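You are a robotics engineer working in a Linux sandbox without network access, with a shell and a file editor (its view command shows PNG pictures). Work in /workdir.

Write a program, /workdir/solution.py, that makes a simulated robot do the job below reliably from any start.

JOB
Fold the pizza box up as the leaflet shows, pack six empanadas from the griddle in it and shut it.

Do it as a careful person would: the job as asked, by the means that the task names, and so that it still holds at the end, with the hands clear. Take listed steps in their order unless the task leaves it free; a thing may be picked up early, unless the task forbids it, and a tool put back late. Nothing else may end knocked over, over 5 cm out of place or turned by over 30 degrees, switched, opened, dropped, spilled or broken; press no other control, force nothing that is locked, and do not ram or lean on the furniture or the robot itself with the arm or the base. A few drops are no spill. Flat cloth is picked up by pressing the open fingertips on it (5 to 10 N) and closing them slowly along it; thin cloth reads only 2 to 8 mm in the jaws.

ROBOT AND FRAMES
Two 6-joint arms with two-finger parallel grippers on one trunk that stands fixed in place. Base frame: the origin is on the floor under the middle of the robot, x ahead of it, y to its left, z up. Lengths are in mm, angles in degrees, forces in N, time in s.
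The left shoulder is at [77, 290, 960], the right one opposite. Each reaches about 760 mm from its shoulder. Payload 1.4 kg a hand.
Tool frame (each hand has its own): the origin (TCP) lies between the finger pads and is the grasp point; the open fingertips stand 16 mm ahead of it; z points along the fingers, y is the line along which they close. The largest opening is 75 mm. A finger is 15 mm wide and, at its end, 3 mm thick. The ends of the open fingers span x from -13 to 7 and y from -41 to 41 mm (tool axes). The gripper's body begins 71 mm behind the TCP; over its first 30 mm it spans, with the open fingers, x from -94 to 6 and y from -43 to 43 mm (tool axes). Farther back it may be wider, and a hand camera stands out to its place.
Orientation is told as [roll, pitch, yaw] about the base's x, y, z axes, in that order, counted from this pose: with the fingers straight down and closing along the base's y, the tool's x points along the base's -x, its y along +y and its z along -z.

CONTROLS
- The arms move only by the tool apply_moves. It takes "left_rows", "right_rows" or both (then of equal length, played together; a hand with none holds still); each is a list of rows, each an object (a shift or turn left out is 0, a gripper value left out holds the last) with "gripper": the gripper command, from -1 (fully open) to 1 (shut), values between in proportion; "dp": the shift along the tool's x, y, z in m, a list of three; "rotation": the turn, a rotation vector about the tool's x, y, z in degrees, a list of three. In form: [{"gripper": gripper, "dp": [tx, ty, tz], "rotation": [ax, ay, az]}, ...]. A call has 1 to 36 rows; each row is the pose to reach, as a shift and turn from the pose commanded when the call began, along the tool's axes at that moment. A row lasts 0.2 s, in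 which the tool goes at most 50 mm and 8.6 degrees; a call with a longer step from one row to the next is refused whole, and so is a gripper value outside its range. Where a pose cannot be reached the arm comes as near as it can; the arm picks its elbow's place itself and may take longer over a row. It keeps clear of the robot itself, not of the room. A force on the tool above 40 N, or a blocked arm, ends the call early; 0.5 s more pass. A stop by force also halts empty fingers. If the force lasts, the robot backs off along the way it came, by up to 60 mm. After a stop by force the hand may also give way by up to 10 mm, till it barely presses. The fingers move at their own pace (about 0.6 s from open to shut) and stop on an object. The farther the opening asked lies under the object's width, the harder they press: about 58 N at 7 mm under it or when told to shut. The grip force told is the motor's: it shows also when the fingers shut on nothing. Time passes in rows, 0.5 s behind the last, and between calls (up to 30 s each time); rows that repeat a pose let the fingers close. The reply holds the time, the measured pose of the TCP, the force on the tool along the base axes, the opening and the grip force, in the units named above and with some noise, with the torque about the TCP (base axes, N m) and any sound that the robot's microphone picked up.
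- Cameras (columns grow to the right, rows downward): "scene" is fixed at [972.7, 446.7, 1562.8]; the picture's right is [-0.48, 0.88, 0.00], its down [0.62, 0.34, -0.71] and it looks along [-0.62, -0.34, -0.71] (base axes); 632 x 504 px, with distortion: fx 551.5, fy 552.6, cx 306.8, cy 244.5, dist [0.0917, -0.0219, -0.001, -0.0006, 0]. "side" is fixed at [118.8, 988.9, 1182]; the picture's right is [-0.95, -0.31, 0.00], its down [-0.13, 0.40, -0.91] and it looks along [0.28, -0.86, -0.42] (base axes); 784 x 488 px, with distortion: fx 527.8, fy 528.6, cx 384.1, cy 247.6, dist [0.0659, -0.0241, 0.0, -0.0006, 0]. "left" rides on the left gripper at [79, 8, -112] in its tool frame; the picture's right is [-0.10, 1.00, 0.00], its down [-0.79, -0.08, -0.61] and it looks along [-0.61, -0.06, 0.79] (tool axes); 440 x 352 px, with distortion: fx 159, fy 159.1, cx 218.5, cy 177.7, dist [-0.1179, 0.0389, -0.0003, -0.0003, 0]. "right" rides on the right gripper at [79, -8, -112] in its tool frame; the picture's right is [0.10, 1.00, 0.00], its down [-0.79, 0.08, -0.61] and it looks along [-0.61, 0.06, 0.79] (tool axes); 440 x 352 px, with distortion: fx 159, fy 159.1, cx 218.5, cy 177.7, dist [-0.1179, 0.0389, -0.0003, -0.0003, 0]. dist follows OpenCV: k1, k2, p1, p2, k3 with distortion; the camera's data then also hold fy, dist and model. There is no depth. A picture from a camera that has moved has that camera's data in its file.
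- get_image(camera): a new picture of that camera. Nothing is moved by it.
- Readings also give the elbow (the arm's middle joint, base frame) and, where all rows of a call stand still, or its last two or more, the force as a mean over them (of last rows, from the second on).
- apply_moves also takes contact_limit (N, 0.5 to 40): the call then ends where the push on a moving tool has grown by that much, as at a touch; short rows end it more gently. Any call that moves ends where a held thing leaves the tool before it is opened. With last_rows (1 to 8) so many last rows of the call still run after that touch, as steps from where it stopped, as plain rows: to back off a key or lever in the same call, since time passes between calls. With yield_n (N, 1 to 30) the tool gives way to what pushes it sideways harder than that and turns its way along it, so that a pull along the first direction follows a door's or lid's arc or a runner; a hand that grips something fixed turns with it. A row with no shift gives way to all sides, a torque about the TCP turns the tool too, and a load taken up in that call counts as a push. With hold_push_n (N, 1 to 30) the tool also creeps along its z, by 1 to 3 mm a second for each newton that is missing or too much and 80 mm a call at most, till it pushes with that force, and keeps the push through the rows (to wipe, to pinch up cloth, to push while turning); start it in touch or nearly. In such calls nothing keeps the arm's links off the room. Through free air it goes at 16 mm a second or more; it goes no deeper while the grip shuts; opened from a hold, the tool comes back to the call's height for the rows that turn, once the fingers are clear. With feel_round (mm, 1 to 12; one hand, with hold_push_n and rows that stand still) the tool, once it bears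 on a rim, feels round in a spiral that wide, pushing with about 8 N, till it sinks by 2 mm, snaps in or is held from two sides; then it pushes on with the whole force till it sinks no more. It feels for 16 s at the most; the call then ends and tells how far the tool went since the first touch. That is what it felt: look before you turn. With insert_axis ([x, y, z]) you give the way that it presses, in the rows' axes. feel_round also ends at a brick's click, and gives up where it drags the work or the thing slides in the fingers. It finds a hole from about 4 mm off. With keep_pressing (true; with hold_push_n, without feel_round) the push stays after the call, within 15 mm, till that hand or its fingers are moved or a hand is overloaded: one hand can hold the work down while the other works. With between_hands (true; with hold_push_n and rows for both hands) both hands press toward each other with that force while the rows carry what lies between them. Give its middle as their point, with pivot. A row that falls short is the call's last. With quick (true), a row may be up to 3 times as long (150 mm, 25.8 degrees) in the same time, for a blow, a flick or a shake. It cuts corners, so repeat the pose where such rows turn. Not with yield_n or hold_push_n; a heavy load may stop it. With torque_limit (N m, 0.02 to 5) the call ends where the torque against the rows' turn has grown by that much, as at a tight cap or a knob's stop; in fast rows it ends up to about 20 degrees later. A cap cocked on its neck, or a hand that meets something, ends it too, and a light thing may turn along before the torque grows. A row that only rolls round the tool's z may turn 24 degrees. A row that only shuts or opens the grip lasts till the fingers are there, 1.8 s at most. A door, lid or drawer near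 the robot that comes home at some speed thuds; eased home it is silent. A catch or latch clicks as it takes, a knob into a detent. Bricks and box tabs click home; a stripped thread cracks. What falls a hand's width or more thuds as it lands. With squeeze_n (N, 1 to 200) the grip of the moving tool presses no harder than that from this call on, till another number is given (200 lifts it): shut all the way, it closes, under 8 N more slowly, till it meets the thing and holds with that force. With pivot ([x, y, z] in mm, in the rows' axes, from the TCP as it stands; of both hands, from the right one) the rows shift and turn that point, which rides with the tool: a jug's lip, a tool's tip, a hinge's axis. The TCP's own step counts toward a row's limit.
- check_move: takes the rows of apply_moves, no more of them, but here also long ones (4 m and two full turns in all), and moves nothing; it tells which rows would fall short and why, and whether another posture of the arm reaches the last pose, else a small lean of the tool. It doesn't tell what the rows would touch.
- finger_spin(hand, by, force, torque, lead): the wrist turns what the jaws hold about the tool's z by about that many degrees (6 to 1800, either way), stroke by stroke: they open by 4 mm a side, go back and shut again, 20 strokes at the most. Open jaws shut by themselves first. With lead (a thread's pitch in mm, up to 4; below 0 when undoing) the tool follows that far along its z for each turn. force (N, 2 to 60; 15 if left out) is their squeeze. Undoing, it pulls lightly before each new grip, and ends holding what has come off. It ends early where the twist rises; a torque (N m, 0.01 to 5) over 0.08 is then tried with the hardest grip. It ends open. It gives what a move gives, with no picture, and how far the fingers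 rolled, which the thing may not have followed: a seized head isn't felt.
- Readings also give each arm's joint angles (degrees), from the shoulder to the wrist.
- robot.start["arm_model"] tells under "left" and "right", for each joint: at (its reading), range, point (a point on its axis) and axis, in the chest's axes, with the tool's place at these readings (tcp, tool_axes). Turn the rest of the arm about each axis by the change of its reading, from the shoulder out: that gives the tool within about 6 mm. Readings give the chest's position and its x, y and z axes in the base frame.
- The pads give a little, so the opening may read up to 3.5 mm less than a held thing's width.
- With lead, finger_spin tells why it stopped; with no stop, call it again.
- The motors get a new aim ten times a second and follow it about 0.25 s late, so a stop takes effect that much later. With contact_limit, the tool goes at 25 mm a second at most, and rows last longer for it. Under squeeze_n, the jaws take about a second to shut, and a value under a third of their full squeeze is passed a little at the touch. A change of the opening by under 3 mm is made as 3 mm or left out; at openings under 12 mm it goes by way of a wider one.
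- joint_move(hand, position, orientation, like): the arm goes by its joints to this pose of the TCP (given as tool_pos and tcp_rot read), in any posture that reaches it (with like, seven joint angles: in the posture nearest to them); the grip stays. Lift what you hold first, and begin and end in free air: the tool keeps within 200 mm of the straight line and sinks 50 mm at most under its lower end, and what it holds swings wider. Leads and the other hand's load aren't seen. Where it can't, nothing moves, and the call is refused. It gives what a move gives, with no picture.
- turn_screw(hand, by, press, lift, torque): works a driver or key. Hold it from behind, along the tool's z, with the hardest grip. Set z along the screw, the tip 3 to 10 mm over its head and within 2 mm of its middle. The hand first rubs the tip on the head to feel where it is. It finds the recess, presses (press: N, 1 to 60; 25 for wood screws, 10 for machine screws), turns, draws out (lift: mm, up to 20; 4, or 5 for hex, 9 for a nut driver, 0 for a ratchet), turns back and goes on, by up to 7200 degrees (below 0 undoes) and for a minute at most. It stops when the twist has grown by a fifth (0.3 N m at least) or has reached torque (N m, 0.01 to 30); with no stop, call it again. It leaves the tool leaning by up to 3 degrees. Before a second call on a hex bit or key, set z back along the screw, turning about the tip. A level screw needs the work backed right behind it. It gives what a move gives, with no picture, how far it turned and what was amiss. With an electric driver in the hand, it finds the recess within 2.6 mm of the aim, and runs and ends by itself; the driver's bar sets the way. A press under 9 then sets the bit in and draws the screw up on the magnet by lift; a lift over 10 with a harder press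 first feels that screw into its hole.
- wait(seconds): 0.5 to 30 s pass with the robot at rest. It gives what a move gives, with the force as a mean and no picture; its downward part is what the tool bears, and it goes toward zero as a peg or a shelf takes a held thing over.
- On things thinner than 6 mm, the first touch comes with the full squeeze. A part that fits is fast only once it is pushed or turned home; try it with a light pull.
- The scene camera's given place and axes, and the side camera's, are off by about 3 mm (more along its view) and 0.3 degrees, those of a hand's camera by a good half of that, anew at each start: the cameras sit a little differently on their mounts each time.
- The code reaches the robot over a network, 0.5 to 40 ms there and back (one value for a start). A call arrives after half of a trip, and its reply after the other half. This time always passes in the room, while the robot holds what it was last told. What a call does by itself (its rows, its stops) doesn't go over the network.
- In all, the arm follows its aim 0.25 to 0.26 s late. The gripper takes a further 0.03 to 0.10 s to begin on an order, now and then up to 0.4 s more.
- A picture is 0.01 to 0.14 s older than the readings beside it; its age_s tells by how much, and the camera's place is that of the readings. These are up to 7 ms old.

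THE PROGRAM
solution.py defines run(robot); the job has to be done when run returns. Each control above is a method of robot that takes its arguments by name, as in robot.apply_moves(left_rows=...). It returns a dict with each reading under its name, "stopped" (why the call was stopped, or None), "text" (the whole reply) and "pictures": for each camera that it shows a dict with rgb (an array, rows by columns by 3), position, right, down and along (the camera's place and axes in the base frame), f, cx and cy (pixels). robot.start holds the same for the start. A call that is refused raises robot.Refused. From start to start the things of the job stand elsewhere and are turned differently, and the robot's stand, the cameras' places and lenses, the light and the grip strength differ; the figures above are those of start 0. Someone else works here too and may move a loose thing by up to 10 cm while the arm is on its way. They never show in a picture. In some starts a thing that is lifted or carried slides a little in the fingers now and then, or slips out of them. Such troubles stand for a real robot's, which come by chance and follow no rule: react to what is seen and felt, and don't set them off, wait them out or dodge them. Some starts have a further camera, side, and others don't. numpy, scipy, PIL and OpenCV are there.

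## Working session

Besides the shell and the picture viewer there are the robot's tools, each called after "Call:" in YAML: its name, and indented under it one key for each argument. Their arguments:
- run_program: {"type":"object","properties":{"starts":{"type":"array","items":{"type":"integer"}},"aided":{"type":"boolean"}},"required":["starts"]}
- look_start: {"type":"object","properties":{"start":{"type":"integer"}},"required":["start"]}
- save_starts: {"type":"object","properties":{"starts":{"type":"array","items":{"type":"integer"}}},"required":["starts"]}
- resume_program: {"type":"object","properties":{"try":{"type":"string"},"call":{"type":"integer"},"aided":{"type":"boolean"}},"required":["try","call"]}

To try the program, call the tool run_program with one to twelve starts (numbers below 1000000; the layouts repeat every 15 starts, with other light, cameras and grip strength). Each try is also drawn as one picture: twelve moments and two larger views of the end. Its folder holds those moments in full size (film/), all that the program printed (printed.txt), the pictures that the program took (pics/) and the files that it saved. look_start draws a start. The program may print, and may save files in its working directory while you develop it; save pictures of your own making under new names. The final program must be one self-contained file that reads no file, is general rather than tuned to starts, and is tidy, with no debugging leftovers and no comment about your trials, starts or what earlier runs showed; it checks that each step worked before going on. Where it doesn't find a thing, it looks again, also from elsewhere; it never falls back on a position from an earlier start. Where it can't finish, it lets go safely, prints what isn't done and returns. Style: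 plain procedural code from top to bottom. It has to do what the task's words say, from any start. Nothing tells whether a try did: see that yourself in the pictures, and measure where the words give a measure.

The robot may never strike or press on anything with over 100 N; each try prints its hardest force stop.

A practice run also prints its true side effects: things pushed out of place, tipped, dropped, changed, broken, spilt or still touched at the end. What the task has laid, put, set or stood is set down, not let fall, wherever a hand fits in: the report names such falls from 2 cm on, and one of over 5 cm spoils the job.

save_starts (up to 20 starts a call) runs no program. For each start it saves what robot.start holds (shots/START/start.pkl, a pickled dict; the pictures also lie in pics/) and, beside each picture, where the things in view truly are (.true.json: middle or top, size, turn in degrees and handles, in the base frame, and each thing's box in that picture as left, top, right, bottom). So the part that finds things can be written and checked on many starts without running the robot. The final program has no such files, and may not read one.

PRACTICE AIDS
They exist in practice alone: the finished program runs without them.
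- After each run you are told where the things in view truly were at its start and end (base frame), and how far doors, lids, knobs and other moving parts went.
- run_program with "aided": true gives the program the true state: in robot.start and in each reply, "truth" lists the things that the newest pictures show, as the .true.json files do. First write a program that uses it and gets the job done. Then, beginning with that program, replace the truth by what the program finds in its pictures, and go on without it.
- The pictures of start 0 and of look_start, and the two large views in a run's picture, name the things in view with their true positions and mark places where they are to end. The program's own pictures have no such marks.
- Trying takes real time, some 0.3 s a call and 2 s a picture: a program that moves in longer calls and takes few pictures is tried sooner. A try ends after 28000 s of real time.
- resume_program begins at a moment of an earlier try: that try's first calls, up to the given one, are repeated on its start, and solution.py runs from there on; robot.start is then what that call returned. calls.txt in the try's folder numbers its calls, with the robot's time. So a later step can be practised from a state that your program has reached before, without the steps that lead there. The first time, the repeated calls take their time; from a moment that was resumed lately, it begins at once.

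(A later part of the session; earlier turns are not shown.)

```bash
cd /workdir; ls; wc -l src/*.py dev/*.py
```

```text
__pycache__
build
dev
dry
ed.py
lg
main.py
pics
runs
shots
sm
solution.py
src
start0
   200 src/a_model.py
   333 src/b_sight.py
   137 src/c_motion.py
   140 src/d_survey.py
   223 src/e_flaps.py
   209 src/f_front.py
     6 src/z_run.py
   117 dev/base.py
    28 dev/cal6.py
    30 dev/calfit.py
    27 dev/clear.py
     0 dev/dry_more.py
    99 dev/ex.py
    75 dev/f2.py
   186 dev/f3.py
   102 dev/f4.py
   186 dev/fold.py
    15 dev/fric.py
   215 dev/front.py
    47 dev/geo.py
    10 dev/k2.py
    20 dev/kfit.py
    15 dev/lag.py
    48 dev/model.py
    17 dev/mont.py
    17 dev/off.py
    59 dev/pnp.py
    16 dev/t.py
    24 dev/t1.py
    16 dev/t2.py
    14 dev/t3.py
    11 dev/t4.py
     6 dev/tipv.py
    18 dev/top.py
    82 dev/w.py
  2748 total
```

```bash
cd /workdir; cat src/a_model.py src/b_sight.py
```

```text
"""Fold a flat pizza box, pack six empanadas from the griddle in it and shut it.

Lengths are in mm, angles in degrees, forces in N. The box frame has its origin on the table under
the middle of the box's base, u toward its right side, v toward its lid and z up.
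"""
import re

import cv2
import numpy as np
from scipy.spatial.transform import Rotation

S = {}  # the robot, its last reply, the hands' aims and all that has been estimated


class Trouble(Exception):
    """A move or a step did not go as planned."""


# ---------------------------------------------------------------- geometry

UP = np.array([0., 0., 1.])
DOWN = -UP
FINGERS_DOWN = np.diag([-1., 1., -1.])


def sin(a):
    return np.sin(np.radians(a))


def cos(a):
    return np.cos(np.radians(a))


def atan(y, x):
    return np.degrees(np.arctan2(y, x))


def vec(*a):
    return np.array(a, float)


def unit(a):
    return a / np.maximum(np.linalg.norm(a, axis=-1, keepdims=True), 1e-9)


def rx(a):
    return np.array([[1, 0, 0], [0, cos(a), -sin(a)], [0, sin(a), cos(a)]])


def ry(a):
    return np.array([[cos(a), 0, sin(a)], [0, 1, 0], [-sin(a), 0, cos(a)]])


def rz(a):
    return np.array([[cos(a), -sin(a), 0], [sin(a), cos(a), 0], [0, 0, 1]])


def turned(rotvec):
    return Rotation.from_rotvec(rotvec, degrees=True).as_matrix()


def turn_of(R):
    return Rotation.from_matrix(R).as_rotvec(degrees=True)


def ori(heading=0, roll=0, pitch=0):
    """Tool axes: fingers down, pitched in the pads' plane, rolled across it, then headed."""
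    return rz(heading) @ rx(roll) @ ry(pitch) @ FINGERS_DOWN


# ---------------------------------------------------------------- the arms

HANDS = ('left', 'right')
SIGN = {'left': -1, 'right': 1}
SHOULDER = {'left': vec(60, 300, 960), 'right': vec(60, -300, 960)}
UPPER_ARM, FOREARM, WRIST_TO_TCP = 264, 252.2, vec(44, 0, 166.3)
LOW, HIGH = vec(-148, -88, 25, -88, 2, -118), vec(173, 118, 175, 88, 178, 118)
SPRING = np.radians(vec(80, 80, 80, 10, 10, 10))  # N m a degree
MOST_LAG = 11  # a joint that lags much more counts as blocked
TIP = 16       # from the TCP to the fingertips


def links(hand, q):
    """The TCP, the tool's axes, and a point and the axis of each joint."""
    m = SIGN[hand]
    A = rz(m * q[0])
    shoulder = SHOULDER[hand] + 20 * A[:, 0]
    elbow = shoulder + UPPER_ARM * (A @ ry(q[1]))[:, 2]
    wrist = elbow + FOREARM * (A @ ry(q[1] + q[2] - 13.75))[:, 2]
    B = A @ ry(q[1] + q[2] + q[3])
    knuckle = wrist + 74 * B[:, 2]
    R = B @ rx(m * (q[4] - 90)) @ rz(m * q[5])
    points = np.array([SHOULDER[hand], shoulder, elbow, wrist, knuckle, knuckle])
    axes = np.array([m * UP, A[:, 1], A[:, 1], A[:, 1], m * B[:, 0], m * R[:, 2]])
    return knuckle + R @ WRIST_TO_TCP, R, points, axes


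def forward(hand, q):
    return links(hand, q)[:2]


def inverse(hand, p, R):
    m = SIGN[hand]
    d = p - R @ WRIST_TO_TCP - SHOULDER[hand]
    azimuth = atan(d[1], d[0])
    L = rz(-azimuth) @ R
    side = -np.degrees(np.arcsin(np.clip(L[1, 2], -1, 1)))
    dip = atan(L[0, 2], L[2, 2]) % 360
    rest = (ry(dip) @ rx(side)).T @ L
    r, z = np.hypot(d[0], d[1]) - 20 - 74 * sin(dip), d[2] - 74 * cos(dip)
    bend = (r * r + z * z - UPPER_ARM ** 2 - FOREARM ** 2) / (2 * UPPER_ARM * FOREARM)
    bend = np.degrees(np.arccos(np.clip(bend, -1, 1)))
    lift = atan(r, z) - atan(FOREARM * sin(bend), UPPER_ARM + FOREARM * cos(bend))
    return vec(m * azimuth, lift, bend + 13.75, dip - lift - bend - 13.75, 90 + m * side,
               m * atan(rest[1, 0], rest[0, 0]))


def room(q):
    """Degrees left to the nearest joint limit."""
    return min((q - LOW).min(), (HIGH - q).min())


def lag_for(hand, q, force, torque):
    """How far the soft joints must be driven past q to bear on something like this."""
    p, _, points, axes = links(hand, q)
    return (np.cross(axes, (p - points) / 1000) @ force + axes @ torque) / SPRING


# ---------------------------------------------------------------- the box

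def rectangle(u0, u1, v0, v1):
    return [(u0, v0), (u1, v0), (u1, v1), (u0, v1)]


def mirrored(outline, su, sv=1):
    return [(su * u, sv * v) for u, v in outline]


HALF, WALL, LID_LENGTH, CARD = 101.5, 52.5, 192, 3
EAR = [(104.5, 98.2), (151.5, 98.2), (151.5, 138), (141.5, 158.5), (104.5, 158.5)]
WING = [(97.1, 157), (113.6, 166.6), (125, 178), (133, 190), (141, 207), (141, 324), (97.1, 342)]
SIDE = rectangle(HALF, 153.3, -98.2, 98.2)
PANELS = {  # parent, a point and the axis of the crease, outline in the flat blank
    'base': (None, (0, 0), (1, 0), rectangle(-HALF, HALF, -HALF, HALF)),
    'left side': ('base', (-HALF, 0), (0, 1), mirrored(SIDE, -1)),
    'right side': ('base', (HALF, 0), (0, -1), SIDE),
    'left front ear': ('left side', (-128, -98.2), (-1, 0), mirrored(EAR, -1, -1)),
    'right front ear': ('right side', (128, -98.2), (-1, 0), mirrored(EAR, 1, -1)),
    'left back ear': ('left side', (-128, 98.2), (1, 0), mirrored(EAR, -1)),
    'right back ear': ('right side', (128, 98.2), (1, 0), EAR),
    'front wall': ('base', (0, -HALF), (-1, 0), rectangle(-102.7, 102.7, -152.7, -HALF)),
    'wall top': ('front wall', (0, -152.7), (-1, 0), rectangle(-99.5, 99.5, -159.3, -152.7)),
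    'inner wall': ('wall top', (0, -159.3), (-1, 0),
                   [(-96.5, -209.5), (96.5, -209.5), (99, -159.3), (-99, -159.3)]),
    'back wall': ('base', (0, HALF), (1, 0), rectangle(-HALF, HALF, HALF, 154)),
    'lid': ('back wall', (0, 154), (1, 0), rectangle(-97.1, 97.1, 154, 346)),
    'left lid wing': ('lid', (-97.1, 250), (0, 1), mirrored(WING, -1)),
    'right lid wing': ('lid', (97.1, 250), (0, -1), WING),
    'lid flap': ('lid', (0, 346), (1, 0), [(-93, 346), (93, 346), (81, 390.3), (-81, 390.3)]),
}
NAMES = list(PANELS)
CREASES = NAMES[1:]


def carried_by(name):
    """This panel and all that hang on it."""
    return [name] + [n for child in CREASES if PANELS[child][0] == name for n in carried_by(child)]


def crease_along(name, a, b):
    """The crease of this panel, or of a child of it, on which the line a-b lies."""
    for crease in CREASES:
        parent, point, axis, _ = PANELS[crease]
        normal = vec(-axis[1], axis[0])
        if name in (crease, parent) and max(abs((a - point) @ normal), abs((b - point) @ normal)) < .5:
            return crease
    return None


def slab_and_rim(name):
    """A panel's bounding planes, which of them are white, and points on the rims of its faces."""
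    corners = np.array(PANELS[name][3], float)
    planes, white, rim = [[0, 0, 1, CARD / 2], [0, 0, -1, CARD / 2]], [True, True], []
    for a, b in zip(corners, np.roll(corners, -1, 0)):
        length, t = np.linalg.norm(b - a), unit(b - a)
        n = vec(t[1], -t[0]) * np.sign(vec(t[1], -t[0]) @ (a - corners.mean(0)))
        crease = crease_along(name, a, b)
        planes.append([*n, 0, n @ a])
        white.append(crease is not None)
        for s in np.linspace(4, length - 4, int(length / 6.5)) if length > 12 else ():
            p = a + s * t
            if not (p[1] < -209 and 36 < abs(p[0]) < 76):  # the tabs stand out here
                rim += [[*p, z, *t, 0, NAMES.index(name), NAMES.index(crease or 'base')]
                        for z in (CARD / 2, -CARD / 2)]
    return np.array(planes), np.array(white), np.array(rim)


SLABS = {name: slab_and_rim(name) for name in NAMES}
RIM = np.vstack([SLABS[name][2] for name in NAMES])


# ---------------------------------------------------------------- what is estimated
# One Kalman filter holds the box's pose, its creases' angles, the arms' errors and the errors of
# the cameras' mounts. Every picture of the box improves all of them.

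def layout():
    """Each part's slice of the state, and the spread of all before anything is seen."""
    arm = [2] * 6 + [.1, .1, .8, .8] + [4] * 3 + [.5] * 3 + [1.3] * 3 + [.2] * 3
    parts = {'box': [8, 8, 8, 1.5], 'creases': [.2] * len(CREASES), 'left': arm, 'right': arm,
             'scene': [3] * 3 + [.3] * 3, 'side': [3] * 3 + [.3] * 3,
             'shake': [.6] * 3 + [.15] * 3 + [.3]}
    ends = np.cumsum([len(part) for part in parts.values()])
    slices = {name: slice(end - len(parts[name]), end) for name, end in zip(parts, ends)}
    return slices, np.concatenate(list(parts.values()))


PART, SPREAD = layout()
CREASE = {name: PART['creases'].start + i for i, name in enumerate(CREASES)}
ROUGH_TABLE = 740


def angle(name):
    return S['x'][CREASE[name]]


def box_frame(x=None):
    x = S['x'] if x is None else x
    return x[:3], rz(x[3])


def to_box(p):
    c, R = box_frame()
    return (p - c) @ R


def believe(index, value, spread):
    """Forget what was known of these entries of the state and start from this."""
    index = np.arange(len(SPREAD))[index]
    S['x'][index] = value
    S['cov'][index, :] = S['cov'][:, index] = 0
    S['cov'][index, index] = np.square(spread)


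def true_pose(hand, p, R, x=None):
    """Where the tool is when it reads p, R: from the joints' offsets, their sag and the arm's seat."""
    e = (S['x'] if x is None else x)[PART[hand]]
    q = inverse(hand, p, R)
    _, _, points, axes = links(hand, q)
    middles = np.vstack([(points[1:4] + points[2:5]) / 2, points[4] + 70 * R[:, 2]])
    weights = np.outer(vec(1.3, 1, .8, .9) * 9.81e-3, DOWN)
    loads = [np.cross(middles[k:] - points[k + 1], weights[k:]).sum(0) @ axes[k + 1] for k in range(4)]
    p, R = forward(hand, q + e[:6] + np.r_[0, loads * e[6:10], 0])
    seat = turned(e[13:16])
    return seat @ (p - SHOULDER[hand]) + SHOULDER[hand] + e[10:13], seat @ R


def reading_for(hand, p, R):
    """What the tool must read to be truly at p, R."""
    a, A = p, R
    for _ in range(3):
        b, B = true_pose(hand, a, A)
        a, A = a + p - b, R @ B.T @ A
    return a, A


def read_pose(hand):
    reply = S['reply']
    R = Rotation.from_euler('xyz', reply[hand + '_tcp_rot'], degrees=True).as_matrix() @ FINGERS_DOWN
    return np.array(reply[hand + '_tool_pos'], float), R


def opening(hand):
    return S['reply'][hand + '_gripper_width']


def tip_of(hand, finger=0):
    """A fingertip (1 or -1), or the middle between both, in the box frame."""
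    p, R = true_pose(hand, *read_pose(hand))
    return to_box(p + R @ [0, finger * opening(hand) / 2, TIP])


def panel_frames(x):
    """For each panel, the turn and shift that take it from the flat blank to where it is."""
    c, R = box_frame(x)
    frames = {'base': (R, c + UP * CARD / 2)}
    for name in CREASES:
        parent, point, axis, _ = PANELS[name]
        fold, p = turned(vec(*axis, 0) * x[CREASE[name]]), vec(*point, 0)
        R, t = frames[parent]
        frames[name] = (R @ fold, t + R @ (p - fold @ p))
    return frames


# ---------------------------------------------------------------- pictures

def shot_of(name, picture):
    """A picture, with how white and how brown its pixels are and where the own hand hides the view."""
    rgb = picture['rgb'].astype(np.float32)
    shot = dict(name=name, picture=picture, rgb=rgb, white=rgb[..., 2] - .4 * rgb[..., 0],
                brown=1 - (rgb[..., 2] + 8) / (rgb[..., 0] + 8), clear=np.ones(rgb.shape[:2], np.float32))
    u, _, vt = np.linalg.svd(np.c_[picture['right'], picture['down'], picture['along']])
    shot['told'] = (np.array(picture['position'], float), u @ vt)
    if name in HANDS:
        p, R = shot['tool'] = read_pose(name)
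        w = opening(name) / 2
        outline = [(x, s * y, z) for s in (-1, 1) for x, y, z in
                   ((10, w + 7, 20), (-10, w + 7, 20), (10, w + 32, -55), (10, 50, -60), (10, 60, -100), (0, 45, -140))]
        pixels, _ = project(shot, shot['told'], p + np.array(outline) @ R.T)
        cv2.fillConvexPoly(shot['clear'], cv2.convexHull(np.clip(pixels, -999, 999).astype(np.int32)), 0)
    shot['clear'][:3] = shot['clear'][-3:] = shot['clear'][:, :3] = shot['clear'][:, -3:] = 0
    return shot


def snap(name):
    return shot_of(name, S['robot'].get_image(camera=name)['pictures'][name])


def camera_of(shot, x):
    """The camera's true place and axes."""
    name, (c, A) = shot['name'], shot['told']
    e = x[PART[name]][-6:]
    if name in HANDS:
        (p0, R0), (p, R) = shot['tool'], true_pose(name, *shot['tool'], x)
        c, A = p + R @ (R0.T @ (c - p0) + e[:3]), R @ turned(e[3:]) @ R0.T @ A
    else:
        c, A = c + e[:3], turned(e[3:]) @ A
    shake = x[PART['shake']]
    return c + shake[:3], turned(shake[3:6]) @ A


def project(shot, camera, points):
    """Pixels of these points, and which of them lie before the lens."""
    picture = shot['picture']
    d = (points - camera[0]) @ camera[1]
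    depth = np.maximum(d[..., 2], 1)
    x, y = d[..., 0] / depth, d[..., 1] / depth
    ahead = x * x + y * y < 4.8
    r2 = np.minimum(x * x + y * y, 4.8)
    k1, k2, p1, p2, k3 = picture.get('dist', [0] * 5)
    k = 1 + r2 * (k1 + r2 * (k2 + r2 * k3))
    column = picture['f'] * (x * k + 2 * p1 * x * y + p2 * (r2 + 2 * x * x)) + picture['cx']
    row = picture.get('fy', picture['f']) * (y * k + p1 * (r2 + 2 * y * y) + 2 * p2 * x * y) + picture['cy']
    return np.stack([column, row], -1), ahead & (d[..., 2] > 1)


def lookup(image, pixels):
    grid = np.clip(pixels, -9, 9999).astype(np.float32)
    if grid.size == 0:
        return np.zeros(grid.shape[:-1])
    if grid.ndim == 2:
        return cv2.remap(image, grid[None], None, cv2.INTER_LINEAR)[0]
    return cv2.remap(image, grid, None, cv2.INTER_LINEAR)


def cast(frames, eye, rays):
    """How far each ray gets, whether it ends on white card, and on which panel and plane."""
    reach, white, struck = np.full(len(rays), 1e9), np.zeros(len(rays), bool), np.full((len(rays), 2), -1)
    for index, name in enumerate(NAMES):
        (R, t), (planes, whites, _) = frames[name], SLABS[name]
        normals = planes[:, :3] @ R.T
        slope = rays @ normals.T
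        way = (planes[:, 3] - normals @ (eye - t)) / np.where(abs(slope) < 1e-9, 1e-9, slope)
        entries = np.where(slope < 0, way, -1e9)
        plane, entry = entries.argmax(1), entries.max(1)
        hit = (entry < np.where(slope < 0, 1e9, way).min(1)) & (entry > 0) & (entry < reach)
        reach[hit], white[hit] = entry[hit], whites[plane[hit]]
        struck[hit, 0], struck[hit, 1] = index, plane[hit]
    return reach, white, struck


def outline_in(shot, x, panels, camera=None):
    """Rim points where the picture should show white card beside a cut edge or the table."""
    camera, frames = camera or camera_of(shot, x), panel_frames(x)
    crease = RIM[:, 7].astype(int)
    bent = (crease == 0) | (x[PART['creases']][crease - 1] > 25)
    rim = RIM[bent & np.isin(RIM[:, 6], [NAMES.index(name) for name in panels])]
    panel = rim[:, 6].astype(int)
    R, t = (np.array([frames[name][k] for name in NAMES])[panel] for k in (0, 1))
    points, along = np.einsum('nij,nj->ni', R, rim[:, :3]) + t, np.einsum('nij,nj->ni', R, rim[:, 3:6])
    pixels, ahead = project(shot, camera, points)
    keep = ahead & (lookup(shot['clear'], pixels) > .9)
    rim, panel, points, along, pixels = rim[keep], panel[keep], points[keep], along[keep], pixels[keep]
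    distance = np.linalg.norm(points - camera[0], axis=1)
    ray = unit(points - camera[0])
    across = unit(np.cross(along, ray))
    beside = across * .8 / shot['picture']['f']
    reach, white, struck = cast(frames, camera[0], np.vstack([ray, ray + beside, ray - beside]))
    n = len(points)
    plus, minus = white[n:2 * n], white[2 * n:]
    face = np.where(plus[:, None], struck[n:2 * n], struck[2 * n:])
    far_rim = (face[:, 0] == panel) & (face[:, 1] == (rim[:, 2] > 0))
    keep = (reach[:n] > distance - 1.5) & (plus != minus) & ~far_rim & (abs((ray * along).sum(1)) < .96)
    across = np.where(plus[:, None], -across, across)
    tangent = unit(project(shot, camera, points + along)[0] - pixels)
    normal = np.c_[-tangent[:, 1], tangent[:, 0]]
    normal *= np.sign(((project(shot, camera, points + across)[0] - pixels) * normal).sum(1))[:, None]
    return dict(points=points[keep], along=along[keep], across=across[keep], pixels=pixels[keep],
                normal=normal[keep], panel=panel[keep])


def edges_near(shot, seen, span):
    """For each point: the offset of the best step from white to brown within span, and its height."""
    offsets = np.arange(-span - 3, span + 3.01, .5)
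    grid = seen['pixels'][:, None] + seen['normal'][:, None] * offsets[:, None]
    white, brown, clear = (lookup(shot[key], grid) for key in ('white', 'brown', 'clear'))
    step = white[:, 4:-8] - white[:, 8:-4]
    browner = np.maximum(brown[:, 8:-4], brown[:, 11:-1]) - brown[:, 1:-11]
    score = np.where((browner > .07) & (clear[:, 6:-6] > .9), step, 0) * (1 - .4 * (offsets[6:-6] / span) ** 2)
    k = np.clip(score.argmax(1), 1, step.shape[1] - 2)
    rows = np.arange(len(k))
    before, peak, after = step[rows, k - 1], step[rows, k], step[rows, k + 1]
    fine = np.clip(.5 * (before - after) / np.minimum(before - 2 * peak + after, -1e-6), -1, 1)
    found = (score[rows, k] > 0) & (peak >= before) & (peak >= after)
    return offsets[6:-6][k] + .5 * fine, np.where(found, peak, 0)


def sensitivity(shot, x, seen):
    """How far each point moves along its normal in the picture for each entry of the state."""
    camera, frames, points = camera_of(shot, x), panel_frames(x), seen['points']
    g = np.stack([((project(shot, camera, points + d)[0] - seen['pixels']) * seen['normal']).sum(1)
                  for d in np.eye(3) * .1], 1) / .1
    H = np.zeros((len(points), len(x)))
    H[:, :3], H[:, 3] = g, np.radians((g * np.cross(UP, points - x[:3])).sum(1))
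    for name in CREASES:
        (R, t), (_, point, axis, _) = frames[name], PANELS[name]
        moved = np.isin(seen['panel'], [NAMES.index(n) for n in carried_by(name)])
        swing = np.cross(R @ vec(*axis, 0), points - t - R @ vec(*point, 0))
        H[:, CREASE[name]] = moved * np.radians((g * swing).sum(1))
    by_camera = -np.c_[g, np.radians(np.cross(points - camera[0], g))]
    for i in range(PART[shot['name']].start, PART[shot['name']].stop):
        c, A = camera_of(shot, x + .01 * np.eye(len(x))[i])
        H[:, i] = by_camera @ np.r_[c - camera[0], turn_of(A @ camera[1].T)] / .01
    H[:, PART['shake']] = np.c_[by_camera, np.ones(len(points))]
    return H


def fit(shot, panels=NAMES):
    """Improve the state by one picture. Returns how many rim points were found, and of how many."""
    believe(PART['shake'], 0, SPREAD[PART['shake']])
    prior, information = S['x'].copy(), np.linalg.inv(S['cov'])
    x, cov, span = prior, S['cov'], None
    for settled in range(-6, 2):
        seen = outline_in(shot, x, panels)
        if len(seen['points']) < 8:
            return 0, 0
        H = sensitivity(shot, x, seen)
        if span is None:
            span = np.clip(2.5 * np.percentile(np.sqrt(((H @ cov) * H).sum(1)), 80), 3, 26).round()
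        offset, height = edges_near(shot, seen, span)
        weight, change, scale = (height > 10) / .8 ** 2, np.zeros(len(x)), max(.6, span / 6)
        miss = offset + .3 - x[-1]
        for softer in (3, 2, 1, 1):
            W = weight / (1 + ((miss - H @ change) / (softer * scale)) ** 2) / max(1, scale) ** 2
            cov = np.linalg.inv(information + H.T @ (W[:, None] * H))
            change = cov @ (H.T @ (W * miss) - information @ (x - prior))
        x = x + change
        found = (height > 10) & (abs(miss - H @ change) < 1.2)
        if span == 3 and abs(H @ change).max() < 1:
            break
        span = max(3, round(span * .6))
    hidden = ~found & (lookup(shot['rgb'][..., 0], seen['pixels'] - 3 * seen['normal']) < 55)
    found, of = int(found.sum()), int((~hidden).sum())
    if found >= .4 * of:
        S['x'], S['cov'] = x, cov
    believe(PART['shake'], 0, SPREAD[PART['shake']])
    return found, of


# ---------------------------------------------------------------- the table from above

CELL, MAP_CORNER, MAP_SIZE = 2.5, vec(40, -620), (380, 560)
GRID = np.stack(np.meshgrid(*(MAP_CORNER[k] + CELL * np.arange(MAP_SIZE[k]) for k in (0, 1)), indexing='ij'), -1)


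def from_above(shot, key, height):
    """A picture's layer laid on the level plane at this height over the table, and where it shows that."""
    points = np.dstack([GRID, np.full(MAP_SIZE, S['x'][2] + height)])
    pixels, ahead = project(shot, camera_of(shot, S['x']), points)
    return lookup(shot[key], pixels), ahead & (lookup(shot['clear'], pixels) > .9)


def on_map(image, points):
    cells = np.rint((points[..., :2] - MAP_CORNER) / CELL).astype(int)
    return image[np.clip(cells[..., 0], 0, MAP_SIZE[0] - 1), np.clip(cells[..., 1], 0, MAP_SIZE[1] - 1)]


def search_pose(shots, panels, reach, swing, step):
    """Try the box all over this range of places and turns, and believe the best."""
    x = S['x']
    line = np.arange(-reach, reach + .1, step)
    shifts = np.stack(np.meshgrid(line, line), -1).reshape(-1, 1, 2).astype(np.float32)
    turns = np.arange(-swing, swing + .1, step / 4)
    score = np.zeros((len(turns), len(shifts)))
    for shot in shots:
        white, shown = from_above(shot, 'white', CARD)
        white = cv2.GaussianBlur(np.clip(white, 0, 70), None, .5 * step / CELL)
        white[~shown] = np.nan
        eye = camera_of(shot, x)[0]
        seen = outline_in(shot, x, panels)
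        level = np.flatnonzero(abs(seen['along'][:, 2]) < .3)
        level = level[::1 + len(level) // 110]
        if len(level) == 0:
            continue
        points, out = seen['points'][level], np.cross(UP, seen['along'][level])
        out *= np.sign(((project(shot, (eye, camera_of(shot, x)[1]), points + out)[0] - seen['pixels'][level])
                        * seen['normal'][level]).sum(1))[:, None]
        parallax = ((eye[2] - x[2] - CARD) / np.maximum(eye[2] - points[:, 2], 20))[:, None]
        for i, turn in enumerate(turns):
            centred = (points - x[:3]) @ rz(turn).T + x[:3] - eye
            spots = eye[:2] + (centred[:, :2] + shifts) * parallax
            aside = step * (out @ rz(turn).T)[:, :2]
            drop = on_map(white, spots - aside) - on_map(white, spots + aside)
            score[i] += np.nansum(np.clip(drop, -20, 40) - 6, 1)
    score -= 40 * (np.linalg.norm(shifts[:, 0], axis=1) / reach + abs(turns)[:, None] / swing)
    i, k = np.unravel_index(score.argmax(), score.shape)
    believe([0, 1, 3], np.r_[x[:2] + shifts[k, 0], x[3] + turns[i]], [step * .6, step * .6, step / 6])


def search_crease(shots, name, low, high, panels):
    """Try a crease at every angle of this range, and believe the best."""
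    x, cameras = S['x'].copy(), [camera_of(shot, S['x']) for shot in shots]
    angles, scores = np.arange(low, high + .1, 2.5), []
    for a in angles:
        x[CREASE[name]], score = a, 0
        for shot, camera in zip(shots, cameras):
            seen = outline_in(shot, x, panels, camera)
            if len(seen['points']):
                offset, height = edges_near(shot, seen, 3)
                score += (np.clip(height / 25, 0, 1) * np.exp(-(offset / 2) ** 2) - .3).sum()
        scores.append(score)
    believe(CREASE[name], angles[np.argmax(scores)], 3)
    return max(scores)
```

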